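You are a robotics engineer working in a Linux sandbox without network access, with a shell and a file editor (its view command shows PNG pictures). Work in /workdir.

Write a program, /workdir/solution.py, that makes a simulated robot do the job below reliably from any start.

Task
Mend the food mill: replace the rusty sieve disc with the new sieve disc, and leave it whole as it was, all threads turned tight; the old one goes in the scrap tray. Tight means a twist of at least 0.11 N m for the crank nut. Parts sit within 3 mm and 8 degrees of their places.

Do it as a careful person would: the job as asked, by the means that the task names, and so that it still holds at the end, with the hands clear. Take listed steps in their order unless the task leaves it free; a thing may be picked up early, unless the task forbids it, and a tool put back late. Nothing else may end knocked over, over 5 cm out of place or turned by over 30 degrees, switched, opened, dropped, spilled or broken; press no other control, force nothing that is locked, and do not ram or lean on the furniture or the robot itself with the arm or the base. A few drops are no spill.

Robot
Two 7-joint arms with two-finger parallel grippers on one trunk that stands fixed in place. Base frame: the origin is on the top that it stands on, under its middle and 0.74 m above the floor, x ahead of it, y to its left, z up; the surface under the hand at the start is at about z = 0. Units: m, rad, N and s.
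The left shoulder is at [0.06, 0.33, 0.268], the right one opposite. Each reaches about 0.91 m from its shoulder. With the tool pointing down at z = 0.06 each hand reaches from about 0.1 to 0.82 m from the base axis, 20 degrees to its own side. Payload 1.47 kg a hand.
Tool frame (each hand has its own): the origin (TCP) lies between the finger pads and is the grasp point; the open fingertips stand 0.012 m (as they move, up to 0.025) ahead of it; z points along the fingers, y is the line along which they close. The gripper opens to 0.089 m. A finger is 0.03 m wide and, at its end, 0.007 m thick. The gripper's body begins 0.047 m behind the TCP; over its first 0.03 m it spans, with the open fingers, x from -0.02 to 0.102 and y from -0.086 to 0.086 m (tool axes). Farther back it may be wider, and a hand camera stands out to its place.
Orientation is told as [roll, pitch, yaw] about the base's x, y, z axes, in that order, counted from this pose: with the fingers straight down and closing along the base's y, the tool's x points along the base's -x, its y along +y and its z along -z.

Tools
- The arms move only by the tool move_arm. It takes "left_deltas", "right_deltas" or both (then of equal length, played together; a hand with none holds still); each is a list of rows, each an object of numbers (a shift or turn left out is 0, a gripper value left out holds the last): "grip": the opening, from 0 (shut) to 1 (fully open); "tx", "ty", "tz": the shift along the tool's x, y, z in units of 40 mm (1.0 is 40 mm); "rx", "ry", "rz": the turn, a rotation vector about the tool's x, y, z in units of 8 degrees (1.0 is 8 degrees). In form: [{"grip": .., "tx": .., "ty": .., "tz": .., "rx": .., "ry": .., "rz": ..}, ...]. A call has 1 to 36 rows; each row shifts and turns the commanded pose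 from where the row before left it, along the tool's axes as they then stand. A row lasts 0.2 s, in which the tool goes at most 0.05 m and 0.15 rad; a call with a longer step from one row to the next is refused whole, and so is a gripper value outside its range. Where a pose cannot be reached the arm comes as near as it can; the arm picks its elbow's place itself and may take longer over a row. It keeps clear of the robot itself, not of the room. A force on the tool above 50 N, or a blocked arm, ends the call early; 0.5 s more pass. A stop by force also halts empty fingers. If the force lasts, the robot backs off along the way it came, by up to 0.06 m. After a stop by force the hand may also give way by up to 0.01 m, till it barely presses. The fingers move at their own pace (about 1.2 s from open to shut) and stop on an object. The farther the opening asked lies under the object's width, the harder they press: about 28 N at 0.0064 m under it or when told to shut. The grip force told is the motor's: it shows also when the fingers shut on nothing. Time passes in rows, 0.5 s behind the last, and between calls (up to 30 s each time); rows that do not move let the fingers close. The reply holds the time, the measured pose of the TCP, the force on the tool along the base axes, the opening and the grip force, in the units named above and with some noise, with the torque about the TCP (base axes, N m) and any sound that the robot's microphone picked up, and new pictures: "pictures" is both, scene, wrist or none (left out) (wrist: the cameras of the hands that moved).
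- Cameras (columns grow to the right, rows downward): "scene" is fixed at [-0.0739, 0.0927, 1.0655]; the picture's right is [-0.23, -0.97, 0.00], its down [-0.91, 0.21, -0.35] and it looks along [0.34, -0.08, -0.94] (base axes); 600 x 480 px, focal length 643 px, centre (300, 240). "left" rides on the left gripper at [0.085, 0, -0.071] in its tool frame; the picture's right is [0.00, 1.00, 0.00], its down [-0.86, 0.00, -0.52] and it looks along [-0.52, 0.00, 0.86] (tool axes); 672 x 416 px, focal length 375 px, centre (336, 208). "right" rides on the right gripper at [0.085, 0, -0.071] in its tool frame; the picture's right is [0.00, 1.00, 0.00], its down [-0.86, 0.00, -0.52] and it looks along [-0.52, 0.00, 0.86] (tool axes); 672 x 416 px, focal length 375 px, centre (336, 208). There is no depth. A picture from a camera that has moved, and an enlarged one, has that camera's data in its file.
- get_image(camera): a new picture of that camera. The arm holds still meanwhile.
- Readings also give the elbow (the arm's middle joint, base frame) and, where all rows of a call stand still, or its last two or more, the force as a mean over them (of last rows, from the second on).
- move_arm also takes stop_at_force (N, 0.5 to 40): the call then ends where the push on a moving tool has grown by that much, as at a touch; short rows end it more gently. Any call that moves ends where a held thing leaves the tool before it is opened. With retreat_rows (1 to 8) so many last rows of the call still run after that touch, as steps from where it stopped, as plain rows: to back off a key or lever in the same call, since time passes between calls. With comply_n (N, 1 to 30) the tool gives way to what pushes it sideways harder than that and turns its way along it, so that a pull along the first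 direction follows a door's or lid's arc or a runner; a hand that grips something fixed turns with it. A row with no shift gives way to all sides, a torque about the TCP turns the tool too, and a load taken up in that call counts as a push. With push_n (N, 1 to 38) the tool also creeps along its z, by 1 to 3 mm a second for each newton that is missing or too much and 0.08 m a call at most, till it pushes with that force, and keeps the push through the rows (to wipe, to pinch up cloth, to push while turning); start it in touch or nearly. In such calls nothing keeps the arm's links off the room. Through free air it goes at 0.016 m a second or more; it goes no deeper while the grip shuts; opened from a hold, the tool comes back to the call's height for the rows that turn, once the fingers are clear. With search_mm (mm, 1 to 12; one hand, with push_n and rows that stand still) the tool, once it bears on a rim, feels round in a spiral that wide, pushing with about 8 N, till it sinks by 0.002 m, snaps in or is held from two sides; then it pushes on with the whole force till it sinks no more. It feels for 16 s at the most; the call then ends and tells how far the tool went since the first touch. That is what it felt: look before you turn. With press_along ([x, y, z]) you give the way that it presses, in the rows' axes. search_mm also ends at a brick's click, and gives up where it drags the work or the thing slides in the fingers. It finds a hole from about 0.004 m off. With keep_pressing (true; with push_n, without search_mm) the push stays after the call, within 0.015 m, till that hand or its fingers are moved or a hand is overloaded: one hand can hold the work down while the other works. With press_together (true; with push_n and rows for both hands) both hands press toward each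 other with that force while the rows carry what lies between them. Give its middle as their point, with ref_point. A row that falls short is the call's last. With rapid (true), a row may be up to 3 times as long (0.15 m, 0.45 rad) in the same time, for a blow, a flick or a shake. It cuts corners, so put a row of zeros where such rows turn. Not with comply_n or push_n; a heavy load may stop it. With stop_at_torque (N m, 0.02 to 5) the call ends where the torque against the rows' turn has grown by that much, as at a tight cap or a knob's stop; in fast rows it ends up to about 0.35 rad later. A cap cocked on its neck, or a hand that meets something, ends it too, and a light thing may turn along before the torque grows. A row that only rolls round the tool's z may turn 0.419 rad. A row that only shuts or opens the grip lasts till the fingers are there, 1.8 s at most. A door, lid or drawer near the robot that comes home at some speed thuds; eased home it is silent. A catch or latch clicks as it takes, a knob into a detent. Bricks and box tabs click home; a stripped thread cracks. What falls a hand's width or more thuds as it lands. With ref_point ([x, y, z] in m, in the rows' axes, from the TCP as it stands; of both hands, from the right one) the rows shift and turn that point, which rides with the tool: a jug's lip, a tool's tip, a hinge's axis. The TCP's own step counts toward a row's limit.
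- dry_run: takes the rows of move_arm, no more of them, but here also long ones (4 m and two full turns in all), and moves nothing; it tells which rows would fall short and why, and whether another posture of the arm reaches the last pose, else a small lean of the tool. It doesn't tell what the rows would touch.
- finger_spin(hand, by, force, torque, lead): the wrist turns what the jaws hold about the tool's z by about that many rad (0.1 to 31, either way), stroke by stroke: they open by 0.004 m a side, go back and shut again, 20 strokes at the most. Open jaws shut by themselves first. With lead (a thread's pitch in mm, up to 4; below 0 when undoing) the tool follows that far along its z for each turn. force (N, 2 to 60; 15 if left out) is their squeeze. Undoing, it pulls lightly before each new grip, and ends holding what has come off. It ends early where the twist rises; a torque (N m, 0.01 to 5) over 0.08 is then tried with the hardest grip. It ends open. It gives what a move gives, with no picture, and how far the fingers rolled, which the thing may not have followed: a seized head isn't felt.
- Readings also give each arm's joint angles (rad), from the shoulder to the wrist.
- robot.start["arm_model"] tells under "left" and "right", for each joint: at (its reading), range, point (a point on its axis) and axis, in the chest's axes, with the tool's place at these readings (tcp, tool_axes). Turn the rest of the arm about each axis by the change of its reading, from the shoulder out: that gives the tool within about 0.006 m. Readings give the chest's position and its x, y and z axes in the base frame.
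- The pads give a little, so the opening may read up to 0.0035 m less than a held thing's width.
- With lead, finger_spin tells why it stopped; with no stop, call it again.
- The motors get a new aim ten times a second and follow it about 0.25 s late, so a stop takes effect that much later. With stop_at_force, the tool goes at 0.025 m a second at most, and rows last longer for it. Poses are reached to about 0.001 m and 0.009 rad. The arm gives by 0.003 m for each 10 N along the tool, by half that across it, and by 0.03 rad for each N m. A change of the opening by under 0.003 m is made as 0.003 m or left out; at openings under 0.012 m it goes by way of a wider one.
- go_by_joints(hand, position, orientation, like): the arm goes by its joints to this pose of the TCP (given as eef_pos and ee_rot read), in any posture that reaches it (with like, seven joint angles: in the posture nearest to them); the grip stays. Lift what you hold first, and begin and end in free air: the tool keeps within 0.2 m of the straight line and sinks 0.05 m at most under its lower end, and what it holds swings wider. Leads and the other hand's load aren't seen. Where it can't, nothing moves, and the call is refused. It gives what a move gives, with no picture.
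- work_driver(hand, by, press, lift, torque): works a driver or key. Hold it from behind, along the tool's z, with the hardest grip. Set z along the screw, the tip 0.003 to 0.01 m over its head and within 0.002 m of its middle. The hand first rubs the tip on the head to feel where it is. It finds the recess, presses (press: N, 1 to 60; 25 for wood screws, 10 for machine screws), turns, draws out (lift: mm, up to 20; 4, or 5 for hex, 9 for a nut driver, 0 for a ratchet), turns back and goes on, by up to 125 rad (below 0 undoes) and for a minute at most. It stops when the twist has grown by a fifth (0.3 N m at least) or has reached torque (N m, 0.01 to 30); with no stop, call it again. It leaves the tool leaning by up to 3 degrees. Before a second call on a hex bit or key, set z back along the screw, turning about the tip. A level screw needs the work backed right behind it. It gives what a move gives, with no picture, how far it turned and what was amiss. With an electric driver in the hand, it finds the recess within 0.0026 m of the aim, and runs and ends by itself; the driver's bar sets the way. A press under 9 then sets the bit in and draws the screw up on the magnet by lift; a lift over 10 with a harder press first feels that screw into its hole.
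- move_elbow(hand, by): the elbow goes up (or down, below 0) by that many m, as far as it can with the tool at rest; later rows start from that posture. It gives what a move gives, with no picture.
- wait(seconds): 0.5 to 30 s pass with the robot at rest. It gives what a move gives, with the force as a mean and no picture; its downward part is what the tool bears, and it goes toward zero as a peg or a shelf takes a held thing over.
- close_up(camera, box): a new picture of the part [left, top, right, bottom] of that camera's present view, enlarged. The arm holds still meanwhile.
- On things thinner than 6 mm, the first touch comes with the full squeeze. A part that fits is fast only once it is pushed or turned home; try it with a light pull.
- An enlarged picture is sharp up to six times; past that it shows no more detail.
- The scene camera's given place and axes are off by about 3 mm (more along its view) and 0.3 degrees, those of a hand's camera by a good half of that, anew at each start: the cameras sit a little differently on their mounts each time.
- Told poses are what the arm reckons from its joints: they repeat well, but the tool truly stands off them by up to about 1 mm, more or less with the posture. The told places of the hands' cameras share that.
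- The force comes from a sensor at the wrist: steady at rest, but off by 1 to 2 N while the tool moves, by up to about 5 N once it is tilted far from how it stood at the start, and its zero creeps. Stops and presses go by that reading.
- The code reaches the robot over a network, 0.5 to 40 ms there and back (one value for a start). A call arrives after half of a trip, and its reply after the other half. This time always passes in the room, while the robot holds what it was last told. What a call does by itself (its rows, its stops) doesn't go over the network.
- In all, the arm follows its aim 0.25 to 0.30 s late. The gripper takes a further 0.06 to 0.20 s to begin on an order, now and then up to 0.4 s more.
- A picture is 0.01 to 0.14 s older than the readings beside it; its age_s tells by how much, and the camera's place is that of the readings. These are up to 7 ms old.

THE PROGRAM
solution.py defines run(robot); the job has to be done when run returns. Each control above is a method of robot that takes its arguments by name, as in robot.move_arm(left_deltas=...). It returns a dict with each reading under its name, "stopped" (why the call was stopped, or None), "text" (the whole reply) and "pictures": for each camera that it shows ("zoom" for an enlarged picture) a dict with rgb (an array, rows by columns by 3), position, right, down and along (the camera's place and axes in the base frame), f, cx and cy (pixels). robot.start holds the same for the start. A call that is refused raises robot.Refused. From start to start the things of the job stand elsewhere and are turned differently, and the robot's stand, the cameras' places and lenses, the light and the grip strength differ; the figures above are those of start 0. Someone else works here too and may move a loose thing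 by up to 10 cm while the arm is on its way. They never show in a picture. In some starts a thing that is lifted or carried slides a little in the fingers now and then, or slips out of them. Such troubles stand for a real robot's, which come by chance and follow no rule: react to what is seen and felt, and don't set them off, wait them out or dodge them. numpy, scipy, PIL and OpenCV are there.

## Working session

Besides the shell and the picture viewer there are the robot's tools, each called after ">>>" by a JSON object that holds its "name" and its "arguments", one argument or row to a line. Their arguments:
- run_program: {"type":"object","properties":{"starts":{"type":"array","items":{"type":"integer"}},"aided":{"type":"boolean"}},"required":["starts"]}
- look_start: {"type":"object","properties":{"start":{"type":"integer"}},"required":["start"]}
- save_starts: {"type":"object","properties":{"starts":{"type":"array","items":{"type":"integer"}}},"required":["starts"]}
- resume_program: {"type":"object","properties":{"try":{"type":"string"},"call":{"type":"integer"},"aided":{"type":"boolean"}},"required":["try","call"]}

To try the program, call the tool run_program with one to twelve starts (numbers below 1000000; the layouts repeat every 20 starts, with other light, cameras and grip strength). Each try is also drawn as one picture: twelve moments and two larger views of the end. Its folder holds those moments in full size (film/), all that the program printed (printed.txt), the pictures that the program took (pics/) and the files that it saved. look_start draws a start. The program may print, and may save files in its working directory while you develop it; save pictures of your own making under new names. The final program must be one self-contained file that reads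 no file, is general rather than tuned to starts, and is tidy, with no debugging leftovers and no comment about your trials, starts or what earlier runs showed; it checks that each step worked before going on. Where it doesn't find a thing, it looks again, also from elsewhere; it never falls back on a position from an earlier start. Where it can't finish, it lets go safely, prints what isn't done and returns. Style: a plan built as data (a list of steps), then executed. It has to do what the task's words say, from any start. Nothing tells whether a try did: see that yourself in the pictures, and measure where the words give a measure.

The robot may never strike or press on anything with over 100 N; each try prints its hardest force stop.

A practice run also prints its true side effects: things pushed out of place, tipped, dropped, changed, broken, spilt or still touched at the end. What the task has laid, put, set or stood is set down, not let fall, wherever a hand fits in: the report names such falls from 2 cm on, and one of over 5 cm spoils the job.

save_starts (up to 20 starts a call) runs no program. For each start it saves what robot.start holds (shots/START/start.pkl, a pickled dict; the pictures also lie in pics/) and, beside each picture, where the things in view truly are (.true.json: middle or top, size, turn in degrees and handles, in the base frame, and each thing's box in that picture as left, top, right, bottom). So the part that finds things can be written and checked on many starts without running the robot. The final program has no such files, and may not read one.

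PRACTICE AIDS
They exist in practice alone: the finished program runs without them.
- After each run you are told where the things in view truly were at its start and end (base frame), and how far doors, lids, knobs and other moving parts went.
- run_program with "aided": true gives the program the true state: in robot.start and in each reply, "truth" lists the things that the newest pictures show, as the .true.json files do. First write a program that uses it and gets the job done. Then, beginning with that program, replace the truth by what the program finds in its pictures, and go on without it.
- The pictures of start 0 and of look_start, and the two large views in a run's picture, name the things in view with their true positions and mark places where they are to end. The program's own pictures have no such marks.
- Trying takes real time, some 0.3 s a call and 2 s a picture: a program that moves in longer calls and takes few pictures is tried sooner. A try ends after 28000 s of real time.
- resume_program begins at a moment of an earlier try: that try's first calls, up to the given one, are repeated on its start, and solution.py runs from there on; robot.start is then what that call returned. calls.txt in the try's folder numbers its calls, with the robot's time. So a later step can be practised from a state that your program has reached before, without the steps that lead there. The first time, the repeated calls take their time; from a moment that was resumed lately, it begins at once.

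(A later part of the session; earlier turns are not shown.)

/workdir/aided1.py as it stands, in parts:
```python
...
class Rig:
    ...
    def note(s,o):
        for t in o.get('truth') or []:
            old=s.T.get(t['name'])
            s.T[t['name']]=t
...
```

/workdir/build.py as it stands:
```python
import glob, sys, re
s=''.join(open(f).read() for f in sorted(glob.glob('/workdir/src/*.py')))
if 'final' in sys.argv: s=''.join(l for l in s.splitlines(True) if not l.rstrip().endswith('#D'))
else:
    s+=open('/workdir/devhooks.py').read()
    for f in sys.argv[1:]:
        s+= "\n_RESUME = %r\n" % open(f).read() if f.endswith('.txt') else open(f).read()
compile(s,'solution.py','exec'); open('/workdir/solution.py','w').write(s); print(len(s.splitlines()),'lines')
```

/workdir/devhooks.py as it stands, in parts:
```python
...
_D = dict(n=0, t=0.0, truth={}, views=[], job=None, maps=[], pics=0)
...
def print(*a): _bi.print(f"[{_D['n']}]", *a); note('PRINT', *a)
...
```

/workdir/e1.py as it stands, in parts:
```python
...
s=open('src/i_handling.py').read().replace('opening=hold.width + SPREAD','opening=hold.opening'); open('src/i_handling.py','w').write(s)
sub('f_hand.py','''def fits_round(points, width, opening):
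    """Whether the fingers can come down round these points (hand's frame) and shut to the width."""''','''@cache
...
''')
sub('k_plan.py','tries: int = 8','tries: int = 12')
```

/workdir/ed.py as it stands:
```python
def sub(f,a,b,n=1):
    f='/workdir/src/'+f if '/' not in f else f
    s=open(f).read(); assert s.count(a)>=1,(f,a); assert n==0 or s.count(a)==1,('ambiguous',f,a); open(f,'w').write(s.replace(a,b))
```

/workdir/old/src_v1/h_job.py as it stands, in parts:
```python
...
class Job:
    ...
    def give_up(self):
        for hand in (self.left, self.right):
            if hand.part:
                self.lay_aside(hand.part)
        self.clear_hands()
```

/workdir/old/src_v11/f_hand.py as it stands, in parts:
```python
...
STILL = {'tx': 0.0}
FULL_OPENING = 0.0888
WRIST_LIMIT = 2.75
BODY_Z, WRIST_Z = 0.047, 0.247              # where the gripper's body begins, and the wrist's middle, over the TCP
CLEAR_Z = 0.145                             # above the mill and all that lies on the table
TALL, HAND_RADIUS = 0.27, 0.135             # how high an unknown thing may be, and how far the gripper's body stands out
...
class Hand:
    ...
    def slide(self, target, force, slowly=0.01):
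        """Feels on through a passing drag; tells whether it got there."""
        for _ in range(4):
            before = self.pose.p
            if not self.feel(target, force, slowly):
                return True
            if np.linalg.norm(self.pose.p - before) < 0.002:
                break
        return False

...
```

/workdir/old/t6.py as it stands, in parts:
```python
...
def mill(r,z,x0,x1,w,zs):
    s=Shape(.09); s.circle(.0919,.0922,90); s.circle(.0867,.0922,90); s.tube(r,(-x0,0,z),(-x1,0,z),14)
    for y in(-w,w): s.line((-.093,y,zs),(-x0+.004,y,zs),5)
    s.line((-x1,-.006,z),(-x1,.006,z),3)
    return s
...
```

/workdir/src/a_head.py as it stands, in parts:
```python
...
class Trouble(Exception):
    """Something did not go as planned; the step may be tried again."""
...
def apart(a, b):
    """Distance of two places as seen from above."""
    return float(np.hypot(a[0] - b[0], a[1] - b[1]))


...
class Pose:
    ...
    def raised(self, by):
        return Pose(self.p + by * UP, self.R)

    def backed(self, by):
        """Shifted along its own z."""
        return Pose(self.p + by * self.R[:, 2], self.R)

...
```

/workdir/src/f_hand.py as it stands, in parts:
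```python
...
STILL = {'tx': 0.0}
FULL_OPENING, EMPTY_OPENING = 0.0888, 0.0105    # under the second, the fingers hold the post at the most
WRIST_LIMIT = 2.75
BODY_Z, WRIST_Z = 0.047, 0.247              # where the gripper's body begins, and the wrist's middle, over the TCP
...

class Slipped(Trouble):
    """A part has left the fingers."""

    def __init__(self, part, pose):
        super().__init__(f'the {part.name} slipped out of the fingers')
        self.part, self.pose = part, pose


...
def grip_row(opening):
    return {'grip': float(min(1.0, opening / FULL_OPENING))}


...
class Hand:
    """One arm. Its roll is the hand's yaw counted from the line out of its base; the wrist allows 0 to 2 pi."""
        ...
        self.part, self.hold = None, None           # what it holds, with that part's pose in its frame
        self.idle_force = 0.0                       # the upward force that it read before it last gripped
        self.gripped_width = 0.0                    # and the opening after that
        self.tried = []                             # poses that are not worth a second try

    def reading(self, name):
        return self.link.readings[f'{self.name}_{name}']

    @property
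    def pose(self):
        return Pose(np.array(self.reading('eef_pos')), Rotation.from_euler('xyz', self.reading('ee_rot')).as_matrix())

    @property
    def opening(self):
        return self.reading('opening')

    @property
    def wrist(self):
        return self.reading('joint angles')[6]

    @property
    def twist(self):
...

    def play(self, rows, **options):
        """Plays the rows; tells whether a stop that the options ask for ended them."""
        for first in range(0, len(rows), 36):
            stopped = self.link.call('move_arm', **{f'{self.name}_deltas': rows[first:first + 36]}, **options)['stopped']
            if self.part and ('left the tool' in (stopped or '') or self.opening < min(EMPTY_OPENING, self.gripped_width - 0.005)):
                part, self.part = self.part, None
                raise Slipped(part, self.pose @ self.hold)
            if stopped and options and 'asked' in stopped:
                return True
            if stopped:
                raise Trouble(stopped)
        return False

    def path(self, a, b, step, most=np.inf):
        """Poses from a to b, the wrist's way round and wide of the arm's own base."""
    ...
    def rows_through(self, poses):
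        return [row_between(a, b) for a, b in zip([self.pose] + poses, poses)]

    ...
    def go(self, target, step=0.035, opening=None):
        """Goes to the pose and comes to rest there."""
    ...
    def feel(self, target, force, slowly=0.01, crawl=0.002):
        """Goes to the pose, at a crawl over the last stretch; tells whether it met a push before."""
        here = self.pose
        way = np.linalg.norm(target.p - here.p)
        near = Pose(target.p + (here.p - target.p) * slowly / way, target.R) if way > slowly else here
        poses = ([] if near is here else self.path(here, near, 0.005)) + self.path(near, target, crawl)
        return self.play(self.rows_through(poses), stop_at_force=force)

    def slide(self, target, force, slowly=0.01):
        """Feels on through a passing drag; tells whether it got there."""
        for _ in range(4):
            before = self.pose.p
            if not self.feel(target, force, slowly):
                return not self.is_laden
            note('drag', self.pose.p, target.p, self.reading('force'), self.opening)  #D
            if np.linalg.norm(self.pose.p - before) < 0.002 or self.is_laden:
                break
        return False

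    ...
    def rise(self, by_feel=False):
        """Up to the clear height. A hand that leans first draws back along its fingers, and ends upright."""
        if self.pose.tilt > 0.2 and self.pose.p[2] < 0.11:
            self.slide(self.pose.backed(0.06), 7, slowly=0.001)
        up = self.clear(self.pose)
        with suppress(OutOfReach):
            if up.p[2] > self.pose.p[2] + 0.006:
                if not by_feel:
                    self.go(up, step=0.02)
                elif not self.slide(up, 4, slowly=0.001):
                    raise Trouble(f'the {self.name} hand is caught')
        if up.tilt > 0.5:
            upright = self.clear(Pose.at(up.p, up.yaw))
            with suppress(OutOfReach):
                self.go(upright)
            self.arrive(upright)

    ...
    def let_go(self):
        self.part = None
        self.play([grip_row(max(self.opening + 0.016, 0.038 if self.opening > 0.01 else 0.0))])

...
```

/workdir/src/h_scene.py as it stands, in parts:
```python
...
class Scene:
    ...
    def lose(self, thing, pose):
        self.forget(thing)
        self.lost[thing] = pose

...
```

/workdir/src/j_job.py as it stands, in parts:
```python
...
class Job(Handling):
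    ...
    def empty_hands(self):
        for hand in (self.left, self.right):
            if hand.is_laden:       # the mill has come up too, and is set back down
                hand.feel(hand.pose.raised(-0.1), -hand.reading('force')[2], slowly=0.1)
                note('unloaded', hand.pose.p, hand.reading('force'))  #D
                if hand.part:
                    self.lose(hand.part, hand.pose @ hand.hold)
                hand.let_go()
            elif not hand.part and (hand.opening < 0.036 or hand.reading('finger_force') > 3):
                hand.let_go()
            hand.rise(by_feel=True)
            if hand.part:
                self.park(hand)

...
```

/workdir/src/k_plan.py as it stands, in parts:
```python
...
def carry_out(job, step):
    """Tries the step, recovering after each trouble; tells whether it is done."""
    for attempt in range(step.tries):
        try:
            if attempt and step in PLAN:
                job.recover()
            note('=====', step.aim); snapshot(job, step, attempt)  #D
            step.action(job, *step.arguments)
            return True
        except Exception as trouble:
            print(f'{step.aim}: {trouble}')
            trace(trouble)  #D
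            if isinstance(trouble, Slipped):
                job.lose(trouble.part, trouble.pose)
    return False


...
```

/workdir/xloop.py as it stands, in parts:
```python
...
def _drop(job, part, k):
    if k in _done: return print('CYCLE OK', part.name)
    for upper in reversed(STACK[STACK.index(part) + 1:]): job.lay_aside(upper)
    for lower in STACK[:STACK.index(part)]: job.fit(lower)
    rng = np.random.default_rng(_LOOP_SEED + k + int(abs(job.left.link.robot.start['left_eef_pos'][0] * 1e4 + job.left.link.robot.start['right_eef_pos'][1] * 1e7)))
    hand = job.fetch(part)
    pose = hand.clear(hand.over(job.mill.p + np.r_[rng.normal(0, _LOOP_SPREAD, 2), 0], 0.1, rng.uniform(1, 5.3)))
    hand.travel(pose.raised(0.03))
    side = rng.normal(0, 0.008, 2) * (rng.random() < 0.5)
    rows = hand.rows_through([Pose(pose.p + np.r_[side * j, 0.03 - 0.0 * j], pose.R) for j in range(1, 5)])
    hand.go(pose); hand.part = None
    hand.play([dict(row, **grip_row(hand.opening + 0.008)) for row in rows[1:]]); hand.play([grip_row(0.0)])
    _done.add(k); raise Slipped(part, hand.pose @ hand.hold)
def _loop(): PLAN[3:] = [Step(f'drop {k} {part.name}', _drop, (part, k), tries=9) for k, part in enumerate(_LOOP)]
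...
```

>>> {"name": "resume_program", "arguments": {
  "try": "054_start300",
  "call": 179,
  "aided": true
}}

```text
start 300: the program ran to its end; ended at 477 s after 124 calls; force stops 0; side effects: none; picture: runs/059_start300/film.png
truly, at the start (base frame, m): food mill bowl middle [0.265, -0.015, 0.059], turned -142.0 degrees; sieve disc middle [0.349, -0.301, 0.01], turned -163.0 degrees; mill paddle middle [0.212, -0.045, 0.07], turned -142.0 degrees; mill crank middle [0.193, -0.059, 0.11], turned -142.0 degrees; crank nut middle [0.219, -0.04, 0.117], turned -142.0 degrees; rusty sieve disc middle [0.219, -0.04, 0.042], turned -142.0 degrees; scrap tray inside top [0.3, 0.27, 0.004], turned -90.0 degrees; leaflet middle [0.572, -0.148, 0.133], turned -88.0 degrees; scrap tray middle [0.3, 0.27, 0.01], turned -90.0 degrees
truly, at the end (base frame, m): food mill bowl middle [0.263, -0.012, 0.059], turned -144.0 degrees; sieve disc middle [0.349, -0.301, 0.01], turned -163.0 degrees; mill paddle middle [0.203, -0.534, 0.034], turned -156.0 degrees; rusty sieve disc middle [0.217, -0.036, 0.042], turned -144.0 degrees; scrap tray inside top [0.3, 0.27, 0.004], turned -90.0 degrees; scrap tray middle [0.3, 0.27, 0.01], turned -90.0 degrees; leaflet middle [0.572, -0.148, 0.133], turned -88.0 degrees
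0 2.0 open 0.008 before [0.1, -0.3, 0.1] rose mm 0.0 [-2.5, 1.8, 1.2] stopped in row 2 ( [([0.218, -0.038, 0.042], 0)]
0 2.5 open 0.008 before [-2.0, 1.5, 1.1] rose mm 0.0 [-0.9, -0.6, 0.1] stopped in row 2 ( [([0.218, -0.039, 0.042], 0)]
0 3.0 open 0.008 before [-0.2, 0.0, 0.4] rose mm 0.1 [-0.8, -1.7, 0.3] stopped in row 2 ( [([0.218, -0.039, 0.042], 0)]
0 4.0 open 0.008 before [-0.2, -0.3, 0.1] rose mm 0.0 [-2.4, 0.5, 0.4] stopped in row 2 ( [([0.218, -0.04, 0.042], 0)]
0.9 2.0 open 0.008 before [0.5, -2.7, 0.3] rose mm -0.2 [-1.5, -1.2, 0.2] stopped in row 2 ( [([0.217, -0.038, 0.042], 0)]
0.9 2.5 open 0.008 before [-0.1, -0.4, 0.4] rose mm 0.1 [-0.9, -1.5, 0.2] stopped in row 2 ( [([0.217, -0.039, 0.042], 0)]
0.9 3.0 open 0.008 before [0.3, 0.0, 0.2] rose mm -0.1 [-2.0, 1.2, 0.6] stopped in row 2 ( [([0.216, -0.038, 0.042], 0)]
0.9 4.0 open 0.008 before [-0.2, 0.4, -0.1] rose mm 0.2 [-2.1, -1.4, 0.2] stopped in row 2 ( [([0.215, -0.039, 0.042], 0)]
0.9 2.0 open 0.008 before [-1.4, -1.5, 0.2] rose mm -0.1 [-0.7, -0.5, 0.2] stopped in row 2 ( [([0.217, -0.036, 0.042], 0)]
0.9 2.5 open 0.008 before [0.2, 0.0, 0.3] rose mm -0.1 [-1.0, -1.4, 0.1] stopped in row 2 ( [([0.217, -0.037, 0.042], 0)]
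0.9 3.0 open 0.008 before [-1.5, -0.9, 0.2] rose mm 0.0 [-0.4, 0.2, 0.1] stopped in row 2 ( [([0.217, -0.036, 0.042], 0)]
0.9 4.0 open 0.008 before [0.0, -0.1, 0.2] rose mm -0.2 [-0.6, -1.5, 0.5] stopped in row 2 ( [([0.217, -0.036, 0.042], 0)]
free 1.5 59.9
free 1.5 60.8
free 1.5 60.7
free 1.5 59.9
free 2.0 60.3
free 2.0 60.1
free 2.0 60.2
free 2.0 59.6
free 2.5 61.0
free 2.5 60.3
free 2.5 60.1
free 2.5 61.5
```

```bash
cd /workdir; python3 - <<'E'
from ed import sub
sub('f_hand.py', """    @property
    def is_laden(self):
        \"\"\"Whether much more than a part hangs on the fingers.\"\"\"
        return self.pose.tilt < 0.3 and self.reading('finger_force') > 3 and self.reading('force')[2] < -3.5

""", "")
sub('f_hand.py', "return not self.is_laden", "return True")
sub('f_hand.py', " < 0.002 or self.is_laden:", " < 0.002:")
sub('f_hand.py', """class Slipped(Trouble):
    \"\"\"A part has left the fingers.\"\"\"

    def __init__(self, part, pose):
        super().__init__(f'the {part.name} slipped out of the fingers')
""", """class PartLost(Trouble):
    \"\"\"A part has left the fingers, or has to be let go.\"\"\"

    def __init__(self, part, pose, why):
        super().__init__(f'the {part.name} {why}')
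""")
sub('f_hand.py', """                part, self.part = self.part, None
                raise Slipped(part, self.pose @ self.hold)
""", """                raise self.give_up('slipped out of the fingers')
""")
sub('f_hand.py', """    def play(self, rows, **options):""", """    def give_up(self, why):
        part, self.part = self.part, None
        return PartLost(part, self.pose @ self.hold, why)

    def play(self, rows, **options):""")
sub('f_hand.py', """                elif not self.slide(up, 4, slowly=0.001):
                    raise Trouble(f'the {self.name} hand is caught')
""", """                elif not self.slide(up, LIGHT_PULL, slowly=0.001):
                    raise self.give_up('is caught') if self.part else Trouble(f'the {self.name} hand is caught')
""")
sub('f_hand.py', "self.slide(self.pose.backed(0.06), 7, slowly=0.001)", "self.slide(self.pose.backed(0.06), LIGHT_PULL, slowly=0.001)")
sub('f_hand.py', """FULL_OPENING, EMPTY_OPENING = 0.0888, 0.0105    # under the second, the fingers hold the post at the most
""", """FULL_OPENING = 0.0888
EMPTY_OPENING = 0.0105                      # fingers that shut farther have lost their part, even if they hold the post
LIGHT_PULL = 3.5                            # more than any part weighs, and less than the mill
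""")
sub('j_job.py', """            if hand.is_laden:       # the mill has come up too, and is set back down
                hand.feel(hand.pose.raised(-0.1), -hand.reading('force')[2], slowly=0.1)
                note('unloaded', hand.pose.p, hand.reading('force'))  #D
                if hand.part:
                    self.lose(hand.part, hand.pose @ hand.hold)
                hand.let_go()
            elif not hand.part and (""", """            if not hand.part and (""")
sub('k_plan.py', "isinstance(trouble, Slipped)", "isinstance(trouble, PartLost)")
sub('/workdir/xloop.py', "raise Slipped(part, hand.pose @ hand.hold)", "raise PartLost(part, hand.pose @ hand.hold, 'was dropped on purpose')")
E
grep -n "Slipped" src/* *.py | grep -v solution.py | head; sed -n 1,30p src/f_hand.py; cat src/g_table.py
cat > xpost.py <<'E'

# a part leaves the fingers while the hand rises along the post, for testing the recovery
_post = dict(seen=set(), rng=None)
_feel = Hand.feel
def _feel_drop(self, target, force, slowly=0.01, crawl=0.002):
    job = _D['job']
    if self.part and job and job.mill is not None and apart(self.pose.p, job.mill.p) < 0.01 and target.p[2] - self.pose.p[2] > 0.02 and self.part is not NUT:
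        bottom = (self.pose @ self.hold).p[2]
        if _post['rng'] is None: _post['rng'] = np.random.default_rng(int(abs(self.link.robot.start['left_eef_pos'][0] * 1e4 + self.link.robot.start['right_eef_pos'][1] * 1e7)))
        if self.part.name not in _post['seen'] and bottom < POST_TOP - 0.004:
            _post['seen'].add(self.part.name)
            rows = self.rows_through(self.path(self.pose, target, 0.003))
            k = int(_post['rng'].uniform(0, 7))
            print('FORCED DROP', self.part.name, k, len(rows))
            rows[k].update(grip_row(self.opening + 0.004)); rows[k + 2].update(grip_row(0.0))
            try: return self.play(rows, stop_at_force=force)
            finally: note('after drop', self.pose.p, self.reading('force'), self.opening)
    return _feel(self, target, force, slowly, crawl)
Hand.feel = _feel_drop
E
python3 build.py xpost.py
```

```text
# ---------------------------------------------------------------- the arms

TO_TOOL = np.array([-1.0, 1.0, -1.0])       # from a hand's axes to its tool's
STILL = {'tx': 0.0}
FULL_OPENING = 0.0888
EMPTY_OPENING = 0.0105                      # fingers that shut farther have lost their part, even if they hold the post
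LIGHT_PULL = 3.5                            # more than any part weighs, and less than the mill
WRIST_LIMIT = 2.75
BODY_Z, WRIST_Z = 0.047, 0.247              # where the gripper's body begins, and the wrist's middle, over the TCP
CLEAR_Z = 0.145                             # above the mill and all that lies on the table
TALL, HAND_RADIUS = 0.27, 0.135             # how high an unknown thing may be, and how far the gripper's body stands out
LOOK_DOWN = 0.45                            # the pitch at which the camera looks about straight down


class PartLost(Trouble):
    """A part has left the fingers, or has to be let go."""

    def __init__(self, part, pose, why):
        super().__init__(f'the {part.name} {why}')
        self.part, self.pose = part, pose


class OutOfReach(Trouble):
    """The arm fell short of a pose."""


class Link:
    """The robot, with its newest readings."""

    def __init__(self, robot):
# ---------------------------------------------------------------- free room on the table

class Table:
    """A map of the places where the bare table, or a thing that is known, has been seen."""
    CELL = 0.01

    def __init__(self):
        self.grid = np.stack(np.meshgrid(np.arange(-0.1, 0.9, self.CELL), np.arange(-0.9, 0.9, self.CELL), [0]), -1)[:, :, 0]
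        self.known = np.zeros(self.grid.shape[:2], bool)

    def distance(self, point):
        return np.linalg.norm(self.grid[..., :2] - point[:2], axis=-1)

    def take_in(self, view):
        self.known |= view.shows_table(self.grid) & (self.distance(view.camera.p) < 1.5 * view.camera.p[2])

    def explain(self, circles):
        for centre, radius in circles:
            self.known |= self.distance(centre) < radius + 0.025

    def without_gaps(self, width=0.03):
        size = round(width / self.CELL)
        return cv2.morphologyEx(self.known.astype(np.uint8), cv2.MORPH_CLOSE, np.ones((size, size), np.uint8))

    def lookup(self, image):
        return lambda points: sample(image, *np.moveaxis((points - self.grid[0, 0])[..., :2] / self.CELL, -1, 0))

    def ground(self):
        """A function that tells of points whether a part could lie there."""
        return self.lookup(self.without_gaps(0.13) * np.all([self.distance(foot) > 0.085 for foot in ROBOT_FEET], axis=0))

    def headroom(self):
        """A function that gives, for points, the distance to the nearest large unknown place but the robot's own stand."""
        known = self.without_gaps(0.07) | (self.grid[..., 0] < 0.16)
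        return self.lookup(cv2.distanceTransform(known, cv2.DIST_L2, 5) * self.CELL)

    def room(self, circles):
        """A function that gives, for points, the distance to the nearest circle or unknown place."""
        room = cv2.distanceTransform(self.without_gaps(), cv2.DIST_L2, 5) * self.CELL
        for centre, radius in circles:
            room = np.minimum(room, self.distance(centre) - radius).astype(np.float32)
        return self.lookup(room)


class Relief:
    """The tops and bottoms of the known things, with ever wider margins. What is unknown may be tall."""
    CELL = 0.002
    MARGINS, COSTS = (0.0, 0.004, 0.012, 0.03), np.array([1.0, 0.05, 0.02, 0.005])

    def __init__(self, table, points):
        self.corner = table.grid[0, 0]
        unknown = cv2.resize(table.without_gaps(), None, fx=table.CELL / self.CELL, fy=table.CELL / self.CELL) == 0
        columns, rows = np.clip(np.round(self.cells(points)).astype(int).T, 0, np.array(unknown.shape)[::-1, None] - 1)
        self.tops, self.bottoms = [], []
        for way, layers in ((1, self.tops), (-1, self.bottoms)):
            ends = np.full(unknown.shape, -1, np.float32)
            np.maximum.at(ends, (rows, columns), way * points[:, 2])
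            ends = cv2.morphologyEx(ends, cv2.MORPH_CLOSE, np.ones((3, 3), np.uint8))
            for margin in self.MARGINS:
                size = 2 * round(margin / self.CELL) + 1
                layer = np.where(unknown & (margin > 0), np.float32(TALL), ends)
                layers.append(way * (cv2.dilate(layer, cv2.getStructuringElement(cv2.MORPH_ELLIPSE, (size, size))) + np.float32(margin)))
        self.tops, self.bottoms = np.dstack(self.tops), np.dstack(self.bottoms) - np.float32(0.007)

    def cells(self, points):
        return (points - self.corner)[:, :2] / self.CELL

    def crowding(self, points):
        """The cost of a body that fills these points; infinite if it would run into something."""
        if points[:, 2].min() < -0.0005:
            return np.inf
        tops, bottoms = (sample(layers, *self.cells(points).T, nearest=True) for layers in (self.tops, self.bottoms))
        counts = np.count_nonzero((bottoms < points[:, 2:]) & (points[:, 2:] < tops), axis=0)
        return float(self.COSTS @ np.sqrt(counts)) if counts[0] <= 8 else np.inf


2369 lines
```

>>> {"name": "run_program", "arguments": {
  "starts": [1,2,7,10,13,19],
  "aided": true
}}

```text
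start 1: the program ran to its end; ended at 1099 s after 503 calls; force stops 0; side effects: none; picture: runs/060_start1/film.png
truly, at the start (base frame, m): food mill bowl middle [0.208, -0.015, 0.059], turned -85.0 degrees; sieve disc middle [0.336, -0.268, 0.01], turned 176.0 degrees; mill paddle middle [0.203, -0.075, 0.07], turned -85.0 degrees; mill crank middle [0.206, -0.099, 0.11], turned -85.0 degrees; crank nut middle [0.203, -0.066, 0.117], turned -85.0 degrees; rusty sieve disc middle [0.203, -0.066, 0.042], turned -85.0 degrees; scrap tray inside top [0.3, 0.27, 0.004], turned -90.0 degrees; leaflet middle [0.601, 0.019, 0.133], turned -109.0 degrees; scrap tray middle [0.3, 0.27, 0.01], turned -90.0 degrees
truly, at the end (base frame, m): food mill bowl middle [0.208, -0.025, 0.059], turned -87.0 degrees; sieve disc middle [0.202, -0.077, 0.042], turned -142.0 degrees; mill paddle middle [0.203, -0.085, 0.07], turned -85.0 degrees; mill crank middle [0.205, -0.108, 0.11], turned -87.0 degrees; crank nut middle [0.202, -0.077, 0.117], turned -177.0 degrees; rusty sieve disc middle [0.3, 0.272, 0.014], turned -50.0 degrees; scrap tray inside top [0.3, 0.27, 0.004], turned -90.0 degrees
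[110] FORCED DROP crank 6 23
[111] lift the crank off and lay it aside: the crank slipped out of the fingers
[150] FORCED DROP paddle 1 36
[269] lift the crank off and lay it aside: the right hand fell short of [ 0.417 -0.353  0.071]
[296] FORCED DROP rusty sieve disc 4 38
[297] put the rusty disc in the scrap tray: the rusty sieve disc slipped out of the fingers
[503] The mill is mended.

start 2: the program ran to its end; ended at 691 s after 344 calls; force stops 0; side effects: none; picture: runs/060_start2/film.png
truly, at the start (base frame, m): food mill bowl middle [0.318, -0.039, 0.059], turned -91.0 degrees; sieve disc middle [0.332, -0.313, 0.01], turned 16.0 degrees; mill paddle middle [0.309, -0.098, 0.07], turned -91.0 degrees; mill crank middle [0.309, -0.122, 0.11], turned -91.0 degrees; crank nut middle [0.309, -0.09, 0.117], turned -91.0 degrees; rusty sieve disc middle [0.309, -0.09, 0.042], turned -91.0 degrees; scrap tray inside top [0.25, 0.32, 0.004], turned -90.0 degrees; leaflet middle [0.592, -0.04, 0.133], turned -96.0 degrees; scrap tray middle [0.25, 0.32, 0.01], turned -90.0 degrees
truly, at the end (base frame, m): food mill bowl middle [0.317, -0.04, 0.059], turned -93.0 degrees; sieve disc middle [0.306, -0.092, 0.042], turned 56.0 degrees; mill paddle middle [0.307, -0.099, 0.07], turned -87.0 degrees; mill crank middle [0.307, -0.123, 0.111], turned -89.0 degrees; crank nut middle [0.306, -0.091, 0.117], turned 41.0 degrees; rusty sieve disc middle [0.25, 0.323, 0.014], turned -170.0 degrees; scrap tray inside top [0.25, 0.32, 0.004], turned -90.0 degrees
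[109] FORCED DROP crank 0 23
[129] FORCED DROP paddle 0 36
[170] FORCED DROP rusty sieve disc 0 38
[171] put the rusty disc in the scrap tray: the rusty sieve disc slipped out of the fingers
[344] The mill is mended.

start 7: the program ran to its end; ended at 929 s after 440 calls; force stops 0; side effects: none; picture: runs/060_start7/film.png
truly, at the start (base frame, m): food mill bowl middle [0.304, 0.003, 0.059], turned -71.0 degrees; sieve disc middle [0.245, -0.293, 0.01], turned 118.0 degrees; mill paddle middle [0.316, -0.056, 0.07], turned -71.0 degrees; mill crank middle [0.324, -0.078, 0.11], turned -71.0 degrees; crank nut middle [0.313, -0.048, 0.117], turned -71.0 degrees; rusty sieve disc middle [0.313, -0.048, 0.042], turned -71.0 degrees; scrap tray inside top [0.3, 0.27, 0.004], turned -90.0 degrees; scrap tray middle [0.3, 0.27, 0.01], turned -90.0 degrees; leaflet middle [0.652, -0.005, 0.133], turned -95.0 degrees
truly, at the end (base frame, m): food mill bowl middle [0.302, 0.002, 0.059], turned -73.0 degrees; sieve disc middle [0.309, -0.05, 0.042], turned 156.0 degrees; mill paddle middle [0.311, -0.058, 0.07], turned -75.0 degrees; mill crank middle [0.317, -0.08, 0.11], turned -77.0 degrees; crank nut middle [0.308, -0.05, 0.117], turned 90.0 degrees; rusty sieve disc middle [0.3, 0.27, 0.014], turned -7.0 degrees; scrap tray inside top [0.3, 0.27, 0.004], turned -90.0 degrees
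[104] FORCED DROP crank 3 23
[105] lift the crank off and lay it aside: the crank slipped out of the fingers
[213] FORCED DROP paddle 2 37
[214] lift the paddle out and lay it aside: the paddle slipped out of the fingers
[260] FORCED DROP rusty sieve disc 3 38
[261] put the rusty disc in the scrap tray: the rusty sieve disc slipped out of the fingers
[440] The mill is mended.

start 10: the program ran to its end; ended at 673 s after 337 calls; force stops 0; side effects: none; picture: runs/060_start10/film.png
truly, at the start (base frame, m): food mill bowl middle [0.347, 0.112, 0.059], turned -95.0 degrees; sieve disc middle [0.162, -0.181, 0.01], turned -6.0 degrees; mill paddle middle [0.332, 0.053, 0.07], turned -95.0 degrees; mill crank middle [0.331, 0.03, 0.11], turned -95.0 degrees; crank nut middle [0.334, 0.062, 0.117], turned -95.0 degrees; rusty sieve disc middle [0.334, 0.062, 0.042], turned -95.0 degrees; scrap tray inside top [0.3, 0.37, 0.004], turned -90.0 degrees; leaflet middle [0.615, 0.063, 0.133], turned -97.0 degrees; scrap tray middle [0.3, 0.37, 0.01], turned -90.0 degrees
truly, at the end (base frame, m): food mill bowl middle [0.35, 0.111, 0.059], turned -95.0 degrees; sieve disc middle [0.338, 0.061, 0.042], turned -9.0 degrees; mill paddle middle [0.337, 0.053, 0.07], turned -90.0 degrees; mill crank middle [0.337, 0.029, 0.11], turned -92.0 degrees; crank nut middle [0.337, 0.061, 0.117], turned 137.0 degrees; rusty sieve disc middle [0.302, 0.37, 0.014], turned 96.0 degrees; scrap tray inside top [0.3, 0.37, 0.004], turned -90.0 degrees; scrap tray middle [0.3, 0.37, 0.01], turned -90.0 degrees
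[107] FORCED DROP crank 1 22
[127] FORCED DROP paddle 3 36
[166] FORCED DROP rusty sieve disc 0 38
[167] put the rusty disc in the scrap tray: the rusty sieve disc slipped out of the fingers
[337] The mill is mended.

start 13: the program ran to its end; ended at 697 s after 360 calls; force stops 0; side effects: none; picture: runs/060_start13/film.png
truly, at the start (base frame, m): food mill bowl middle [0.283, -0.035, 0.059], turned -79.0 degrees; sieve disc middle [0.287, -0.333, 0.01], turned -138.0 degrees; mill paddle middle [0.285, -0.095, 0.07], turned -79.0 degrees; mill crank middle [0.29, -0.119, 0.11], turned -79.0 degrees; crank nut middle [0.284, -0.087, 0.117], turned -79.0 degrees; rusty sieve disc middle [0.284, -0.087, 0.042], turned -79.0 degrees; scrap tray inside top [0.25, 0.27, 0.004], turned -90.0 degrees; leaflet middle [0.56, 0.083, 0.133], turned -101.0 degrees; scrap tray middle [0.25, 0.27, 0.01], turned -90.0 degrees
truly, at the end (base frame, m): food mill bowl middle [0.282, -0.038, 0.059], turned -79.0 degrees; sieve disc middle [0.283, -0.09, 0.042], turned -84.0 degrees; mill paddle middle [0.285, -0.098, 0.07], turned -80.0 degrees; mill crank middle [0.289, -0.121, 0.11], turned -81.0 degrees; crank nut middle [0.283, -0.09, 0.117], turned 27.0 degrees; rusty sieve disc middle [0.251, 0.27, 0.014], turned -40.0 degrees; scrap tray inside top [0.25, 0.27, 0.004], turned -90.0 degrees
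[110] FORCED DROP crank 0 22
[131] FORCED DROP paddle 1 36
[172] FORCED DROP rusty sieve disc 4 38
[173] put the rusty disc in the scrap tray: the rusty sieve disc slipped out of the fingers
[360] The mill is mended.

start 19: the program ran to its end; ended at 1042 s after 486 calls; force stops 0; side effects: none; picture: runs/060_start19/film.png
truly, at the start (base frame, m): food mill bowl middle [0.212, -0.048, 0.059], turned -103.0 degrees; sieve disc middle [0.37, -0.336, 0.01], turned -23.0 degrees; mill paddle middle [0.189, -0.105, 0.07], turned -103.0 degrees; mill crank middle [0.185, -0.128, 0.11], turned -103.0 degrees; crank nut middle [0.192, -0.096, 0.117], turned -103.0 degrees; rusty sieve disc middle [0.192, -0.096, 0.042], turned -103.0 degrees; scrap tray inside top [0.25, 0.22, 0.004], turned -90.0 degrees; leaflet middle [0.535, -0.016, 0.133], turned -88.0 degrees
truly, at the end (base frame, m): food mill bowl middle [0.213, -0.048, 0.059], turned -104.0 degrees; sieve disc middle [0.193, -0.095, 0.042], turned 38.0 degrees; mill paddle middle [0.191, -0.104, 0.07], turned -101.0 degrees; mill crank middle [0.186, -0.127, 0.11], turned -104.0 degrees; crank nut middle [0.193, -0.096, 0.117], turned 133.0 degrees; rusty sieve disc middle [0.251, 0.219, 0.014], turned -97.0 degrees; scrap tray inside top [0.249, 0.22, 0.004], turned -90.0 degrees
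[113] FORCED DROP crank 0 23
[139] FORCED DROP paddle 3 36
[178] FORCED DROP rusty sieve disc 4 38
[179] put the rusty disc in the scrap tray: the rusty sieve disc slipped out of the fingers
[213] put the rusty disc in the scrap tray: the rusty sieve disc slipped out of the fingers
[259] put the rusty disc in the scrap tray: the rusty sieve disc did not come to stand
[261] put the rusty disc in the scrap tray: the rusty sieve disc slipped out of the fingers
[280] put the rusty disc in the scrap tray: the rusty sieve disc slipped out of the fingers
[486] The mill is mended.
```

```bash
cd /workdir; for r in runs/060_*; do echo == $r; grep -E 'after drop|PRINT|STOP' $r/log.txt | cut -c1-170; done
```

```text
== runs/060_start1
  [110 210s] PRINT FORCED DROP crank 6 23
  [111 213s] after drop [ 0.2064 -0.0741  0.1561] [-0.4, -1.6, 4.3] 0.0
  [111 213s] PRINT lift the crank off and lay it aside: the crank slipped out of the fingers
  [150 322s] PRINT FORCED DROP paddle 1 36
  [151 324s] after drop [ 0.2056 -0.068   0.1238] [0.4, -0.5, -1.9] 0.0205
  [269 592s] PRINT lift the crank off and lay it aside: the right hand fell short of [ 0.417 -0.353  0.071]
  [296 661s] PRINT FORCED DROP rusty sieve disc 4 38
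  [297 663s] after drop [ 0.2062 -0.0694  0.0957] [-0.8, -2.8, 0.9] 0.0079
  [297 663s] PRINT put the rusty disc in the scrap tray: the rusty sieve disc slipped out of the fingers
  [503 1099s] PRINT The mill is mended.
== runs/060_start10
  [107 205s] PRINT FORCED DROP crank 1 22
  [108 210s] after drop [0.3359 0.0561 0.1912] [0.3, -0.1, -0.8] 0.0328
  [127 240s] PRINT FORCED DROP paddle 3 36
  [128 248s] after drop [0.3357 0.0608 0.208 ] [0.3, 0.0, -1.3] 0.0205
  [166 314s] PRINT FORCED DROP rusty sieve disc 0 38
  [167 315s] after drop [0.3364 0.0621 0.0809] [-0.3, -0.7, -3.0] 0.008
  [167 315s] PRINT put the rusty disc in the scrap tray: the rusty sieve disc slipped out of the fingers
  [337 673s] PRINT The mill is mended.
== runs/060_start13
  [110 204s] PRINT FORCED DROP crank 0 22
  [111 209s] after drop [ 0.2863 -0.0949  0.1914] [-0.1, 0.0, -1.0] 0.0328
  [131 241s] PRINT FORCED DROP paddle 1 36
  [132 249s] after drop [ 0.2841 -0.0871  0.208 ] [-0.4, 0.2, -1.3] 0.022
  [172 319s] PRINT FORCED DROP rusty sieve disc 4 38
  [173 321s] after drop [ 0.2842 -0.0888  0.0921] [-1.5, -1.5, -0.4] 0.008
  [173 321s] PRINT put the rusty disc in the scrap tray: the rusty sieve disc slipped out of the fingers
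  [360 696s] PRINT The mill is mended.
== runs/060_start19
  [113 224s] PRINT FORCED DROP crank 0 23
  [114 229s] after drop [ 0.1927 -0.1025  0.1918] [0.2, -0.2, -1.0] 0.0329
  [139 271s] PRINT FORCED DROP paddle 3 36
  [140 279s] after drop [ 0.1926 -0.0953  0.2084] [0.1, -0.2, -1.6] 0.0204
  [178 358s] PRINT FORCED DROP rusty sieve disc 4 38
  [179 360s] after drop [ 0.1933 -0.0963  0.0913] [-0.2, 0.2, 0.2] 0.0079
  [179 360s] PRINT put the rusty disc in the scrap tray: the rusty sieve disc slipped out of the fingers
  [213 443s] STOP move_arm stopped in row 6 (left hand): the held thing left the tool; the commanded pose is now the measured one
  [213 443s] PRINT put the rusty disc in the scrap tray: the rusty sieve disc slipped out of the fingers
  [259 567s] PRINT put the rusty disc in the scrap tray: the rusty sieve disc did not come to stand
  [261 573s] STOP move_arm stopped in row 8 (left hand): the held thing left the tool; the commanded pose is now the measured one
  [261 573s] PRINT put the rusty disc in the scrap tray: the rusty sieve disc slipped out of the fingers
  [280 617s] STOP move_arm stopped in row 7 (left hand): the held thing left the tool; the commanded pose is now the measured one
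  [280 617s] PRINT put the rusty disc in the scrap tray: the rusty sieve disc slipped out of the fingers
  [486 1042s] PRINT The mill is mended.
== runs/060_start2
  [109 208s] PRINT FORCED DROP crank 0 23
  [110 213s] after drop [ 0.3081 -0.0981  0.1905] [0.2, -0.1, -0.2] 0.0329
  [129 244s] PRINT FORCED DROP paddle 0 36
  [130 251s] after drop [ 0.3072 -0.0912  0.2075] [-0.1, -0.6, -0.9] 0.0218
  [170 322s] PRINT FORCED DROP rusty sieve disc 0 38
  [171 324s] after drop [ 0.3072 -0.0921  0.0811] [-0.6, -2.5, -2.1] 0.0081
  [171 324s] PRINT put the rusty disc in the scrap tray: the rusty sieve disc slipped out of the fingers
  [344 691s] PRINT The mill is mended.
== runs/060_start7
  [104 202s] PRINT FORCED DROP crank 3 23
  [105 207s] after drop [ 0.3141 -0.0547  0.1911] [0.6, -0.3, -0.1] 0.0
  [105 207s] PRINT lift the crank off and lay it aside: the crank slipped out of the fingers
  [213 468s] PRINT FORCED DROP paddle 2 37
  [214 473s] STOP move_arm stopped in row 26 (right hand): the held thing left the tool; the commanded pose is now the measured one
  [214 473s] after drop [ 0.3098 -0.0481  0.1731] [0.2, 0.3, 0.0] 0.0
  [214 473s] PRINT lift the paddle out and lay it aside: the paddle slipped out of the fingers
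  [260 562s] PRINT FORCED DROP rusty sieve disc 3 38
  [261 564s] after drop [ 0.3093 -0.049   0.0888] [-1.5, -1.4, -0.1] 0.0079
  [261 564s] PRINT put the rusty disc in the scrap tray: the rusty sieve disc slipped out of the fingers
  [440 929s] PRINT The mill is mended.
```

```bash
cd /workdir; cp -r src old/src_v12; awk '/FORCED DROP rusty/{f=1} /===== put the new/{f=0} f' runs/060_start19/log.txt | grep -vE ' rim | handle |food mill|anchors' | cut -c1-210
```

```text
  [178 358s] PRINT FORCED DROP rusty sieve disc 4 38
  [179 360s] after drop [ 0.1933 -0.0963  0.0913] [-0.2, 0.2, 0.2] 0.0079
  [179 360s] PRINT put the rusty disc in the scrap tray: the rusty sieve disc slipped out of the fingers
  [194 396s] fallen rusty sieve disc 0.69x367@(0.193,-0.096,0.032)/0 0.63x323@(0.193,-0.096,0.035)/179 0.30x367@(0.193,-0.096,0.049)/1
  [194 396s]    truth rusty sieve disc err mm [-0.1  1.  -0.1] yaw -103.5 -98.0 tilt 0.4 0 at [0.193, -0.097, 0.042]
  [194 396s] ===== put the rusty disc in the scrap tray
  [199 415s] chosen left 0.1259 42 0 [ 0.1931 -0.0962  0.0639] [-0.3761  0.2385 -0.    ] 5.4463
  [207 433s] near rusty sieve disc 0.528 [194.3 -96.3  31.9] -103.4666 [0.     0.3387 0.    ] 1
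  [207 433s]    truth rusty sieve disc err mm [ 1.3  0.7 -0.1] yaw -103.5 -98.0 tilt 0.3 0 at [0.193, -0.097, 0.042]
  [210 440s] chosen left 0.0548 35 0 [0.2514 0.2209 0.0443] [-0.4731  0.192   0.    ] 5.4021
  [211 440s] chosen left 0.7899 60 0 [0.2471 0.2455 0.0743] [-0.4731  0.192   0.    ] 5.308
  [213 443s] STOP move_arm stopped in row 6 (left hand): the held thing left the tool; the commanded pose is now the measured one
  [213 443s] PRINT put the rusty disc in the scrap tray: the rusty sieve disc slipped out of the fingers
  [220 454s] fallen rusty sieve disc 0.86x293@(0.118,0.070,0.021)/179 0.44x360@(0.118,0.070,0.017)/0 0.25x275@(0.195,-0.095,0.037)/179
  [226 467s] fallen rusty sieve disc 0.85x290@(0.118,0.070,0.021)/180 0.43x351@(0.118,0.070,0.017)/0 0.06x187@(0.194,-0.095,0.036)/180
  [226 467s] none left 0 0 0
  [229 482s] none right 0 0 0
  [230 482s] dry left hand would fall short: row 14, 15, 16, 17 (row 14: the arm would meet the robot's body; short by 0.0 m and 0.14 rad; another posture of the arm reaches the last pose)
  [231 482s] dry left hand would fall short: row 14, 15, 16 (row 14: the arm would meet the robot's body; short by 0.049 m and 0.0 rad; another posture of the arm reaches the last pose)
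  [232 482s] chosen left 4.3491 80 2 [0.0566 0.0901 0.0313] [46.9  0.   0. ] 5.9817
  [244 530s] spot [0.42 0.37 0.  ] 0.8487
  [245 530s] chosen left 1.3354 490 0 [0.365  0.4045 0.0612] [-62.5   0.    0. ] 0.771
  [250 544s] held rusty sieve disc 0.678 [  2.8   2.2 -70. ] [34.4 83.1  0. ] 0.0001 | 0.8167 [  6.4   2.  -82.2] [26.8 85.8 -0. ] -5.1439
  [250 544s]    truth rusty sieve disc err mm [ 5.4  3.7 -2.4] yaw -14.7 137.0 tilt 27.0 28 at [0.424, 0.368, 0.124]
  [250 544s] ground 93 93
  [251 544s] chosen left 1.2623 490 0 [0.3733 0.3139 0.0768] [-57.9   0.   -0. ] 2.4121
  [259 567s] contact False -0.0249 32.0142
  [259 567s] PRINT put the rusty disc in the scrap tray: the rusty sieve disc did not come to stand
  [261 573s] STOP move_arm stopped in row 8 (left hand): the held thing left the tool; the commanded pose is now the measured one
  [261 573s] PRINT put the rusty disc in the scrap tray: the rusty sieve disc slipped out of the fingers
  [273 596s] fallen rusty sieve disc 0.77x386@(0.380,0.317,0.011)/10 0.66x343@(0.380,0.317,0.017)/174 0.00x0@(0.194,-0.097,0.032)/0
  [273 596s]    truth rusty sieve disc err mm [ 0.1 -0.2  0.7] yaw -95.2 -152.0 tilt 10.0 10 at [0.38, 0.317, 0.02]
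  [274 596s] chosen left 0.0194 126 0 [0.3853 0.3188 0.0422] [-10.   -0.1   0. ] 5.1039
  [280 617s] STOP move_arm stopped in row 7 (left hand): the held thing left the tool; the commanded pose is now the measured one
  [280 617s] PRINT put the rusty disc in the scrap tray: the rusty sieve disc slipped out of the fingers
  [288 633s] fallen rusty sieve disc 0.78x383@(0.377,0.316,0.011)/10 0.65x324@(0.378,0.316,0.017)/172 0.00x0@(0.194,-0.097,0.032)/0
  [288 633s]    truth rusty sieve disc err mm [-0.9 -0.  -0.2] yaw -25.7 -149.0 tilt 10.4 11 at [0.378, 0.316, 0.021]
  [289 633s] chosen left 0.0266 126 0 [0.3825 0.3181 0.0423] [10.2  1.6  0. ] 1.8329
  [295 657s] spot [0.31 0.43 0.  ] 1.0209
  [296 657s] chosen left 0.0644 35 0 [0.3103 0.4298 0.0319] [ 0.1375  0.0411 -0.    ] 1.9511
  [303 669s] held rusty sieve disc 0.3436 [ -4.2   1.2 -32. ] [-1.1 -0.8 -0. ] 0.0016 | 0.5657 [ -1.4  -0.5 -36.4] [ 0.5732 -0.3731  0.    ] -0.0
  [303 669s]    truth rusty sieve disc err mm [ 0.6 -0.2  0.6] yaw 5.0 -114.0 tilt 0.6 1 at [0.311, 0.429, 0.095]
  [303 669s] ground 16 16
  [304 669s] chosen left 0.0394 35 0 [0.3085 0.4305 0.0364] [0.6481 0.2187 0.    ] 2.3963
  [306 676s] contact True 0.0003 0.1487
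  [309 680s] standing rusty sieve disc [(0.83, array([0.311, 0.432, 0.   ]), 0.95)]
  [309 680s]    truth rusty sieve disc err mm [1.2 1.5 0. ] yaw 31.1 -88.0 tilt 0.0 0 at [0.31, 0.43, 0.01]
  [309 680s] ===== put the rusty disc in the scrap tray
  [310 680s] chosen left 0.0725 126 0 [0.3112 0.4315 0.032 ] [ 0.  0. -0.] 2.702
  [317 692s] standing rusty sieve disc [(0.81, array([0.311, 0.431, 0.   ]), 0.9487179487179487)]
  [317 692s]    truth rusty sieve disc err mm [1.3 1.4 0. ] yaw 31.1 -88.0 tilt 0.0 0 at [0.31, 0.43, 0.01]
  [320 697s] near rusty sieve disc 0.7952 [312.  431.3   0. ] 31.1043 [0. 0. 0.] 1
  [320 697s]    truth rusty sieve disc err mm [2.  1.3 0. ] yaw 31.1 -88.0 tilt 0.0 0 at [0.31, 0.43, 0.01]
  [323 701s] chosen left 0.1967 35 0 [0.2502 0.2221 0.0357] [ 0.1146 -0.2865 -0.    ] 3.1497
  [324 701s] chosen left 0.1454 60 0 [0.272  0.21   0.0657] [ 0.1146 -0.2865 -0.    ] 3.1489
  [330 714s] held rusty sieve disc 0.7707 [ -0.4  -1.1 -32. ] [ 0.0017 -0.2891  0.    ] -0.0002 | 0.7115 [  0.3  -0.7 -32.3] [ 0.1691 -0.7567  0.    ] -0.0009
  [330 714s]    truth rusty sieve disc err mm [2.1 0.4 0.3] yaw 4.9 -114.0 tilt 0.3 0 at [0.302, 0.408, 0.044]
  [331 714s] chosen left 0.2025 35 0 [0.2502 0.2209 0.036 ] [ 0.1641 -0.238  -0.    ] 3.1548
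  [336 726s] held rusty sieve disc 0.7407 [ -0.5  -1.  -32.4] [ 0.1077 -0.242   0.    ] -0.0003 | 0.7279 [  0.7  -1.  -33.2] [ 0.1004 -0.1145  0.    ] -0.0003
  [336 726s]    truth rusty sieve disc err mm [ 2.1 -0.1 -0.5] yaw 5.3 -114.0 tilt 0.3 0 at [0.271, 0.21, 0.045]
  [336 726s] standing scrap tray [(0.81, array([0.253, 0.22 , 0.   ]), 0.8333333333333334)]
  [336 726s]    truth scrap tray err mm [4.1 0.1 0. ] yaw 0.2 -90.0 tilt 0.0 0 at [0.249, 0.22, 0.01]
  [337 726s] chosen left 0.1924 35 0 [0.2525 0.2193 0.0364] [ 0.2252 -0.1395 -0.    ] 3.4544
  [339 731s] contact True -0.0006 0.4152
  [342 734s] standing rusty sieve disc [(0.8, array([0.253, 0.22 , 0.004]), 0.975)]
  [342 734s]    truth rusty sieve disc err mm [ 2.   0.9 -0. ] yaw 22.4 -97.0 tilt 0.0 0 at [0.251, 0.219, 0.014]
```

```bash
cd /workdir; python3 build.py; cat ends.sh lastv.py yaws.py
```

```text
2350 lines
#!/bin/bash
# ends.sh run : montage of the last picture of each try
python3 mont.py a.png 4 0.7 $(for d in runs/$1_start*; do ls $d/pics/*.png | sort -t/ -k4 -V | tail -1; done)
ls -d runs/$1_start* | tr '\n' ' '
# lastv.py run:n ...   the view logged at or before call n, with the beliefs drawn
from t7 import *
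ims=[]; sc=float(os.environ.get('S',0.65))
for a in sys.argv[1:]:
    run,ns=a.split(':'); V=runviews(G,run)
    for n in map(int,ns.split(',')):
        v=V(max(k for k in V.ns if k<=n)); it=[(k.shape,p) for k,p in v.lying.items()]+([(v.part.shape,v.hand_pose@v.hold)] if v.part else [])
        im=draw(v,it if os.environ.get('D','1')=='1' else []); cv2.putText(im,f"{run[4:]} {v.e['n']}",(5,20),0,0.6,(255,255,255),2); ims.append(im)
sheet(ims,int(os.environ.get('C',3)),scale=sc)
import sys,glob,pickle,numpy as np,re
for r in sys.argv[1:]:
  for d in sorted(glob.glob(f'/workdir/runs/{r}*')):
    try: L=pickle.load(open(d+'/views.pkl','rb'))
    except Exception: continue
    log=open(d+'/log.txt').read(); marks=[(int(m[1]),m[2]) for m in re.finditer(r'\[(\d+) \d+s\] ===== (.*)',log)]
    rel=lambda e,k:(e['truth'][k]['yaw']-e['truth']['food mill bowl']['yaw']) if k in e['truth'] and 'food mill bowl' in e['truth'] else None
    out=[]
    for k in ('mill paddle','mill crank'):
        y0=next((rel(e,k) for e in L if rel(e,k) is not None),None); s=k[5:]+':'
        for aim in ('put the crank back','start the crank nut','check that'):
            n=[n for n,a in marks if a.startswith(aim)]
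            if not n or y0 is None: continue
            es=[e for e in L if rel(e,k) is not None and (e['n']>n[-1] if aim!='put the crank back' else False)] if aim=='check that' else [e for e in L if rel(e,k) is not None and e['n']<=n[-1]][::-1]
            if es and not (k=='mill crank' and aim=='put the crank back'): s+=f" {(rel(es[0],k)-y0+180)%360-180:+.0f}"
        out.append(s)
    b=[e['truth']['food mill bowl'] for e in L if 'food mill bowl' in e['truth']]
    print(d[-11:],*out,'| bowl', b and (round(b[-1]['yaw']-b[0]['yaw']), np.round((np.array(b[-1]['centre'])-b[0]['centre'])*1e3)))
```

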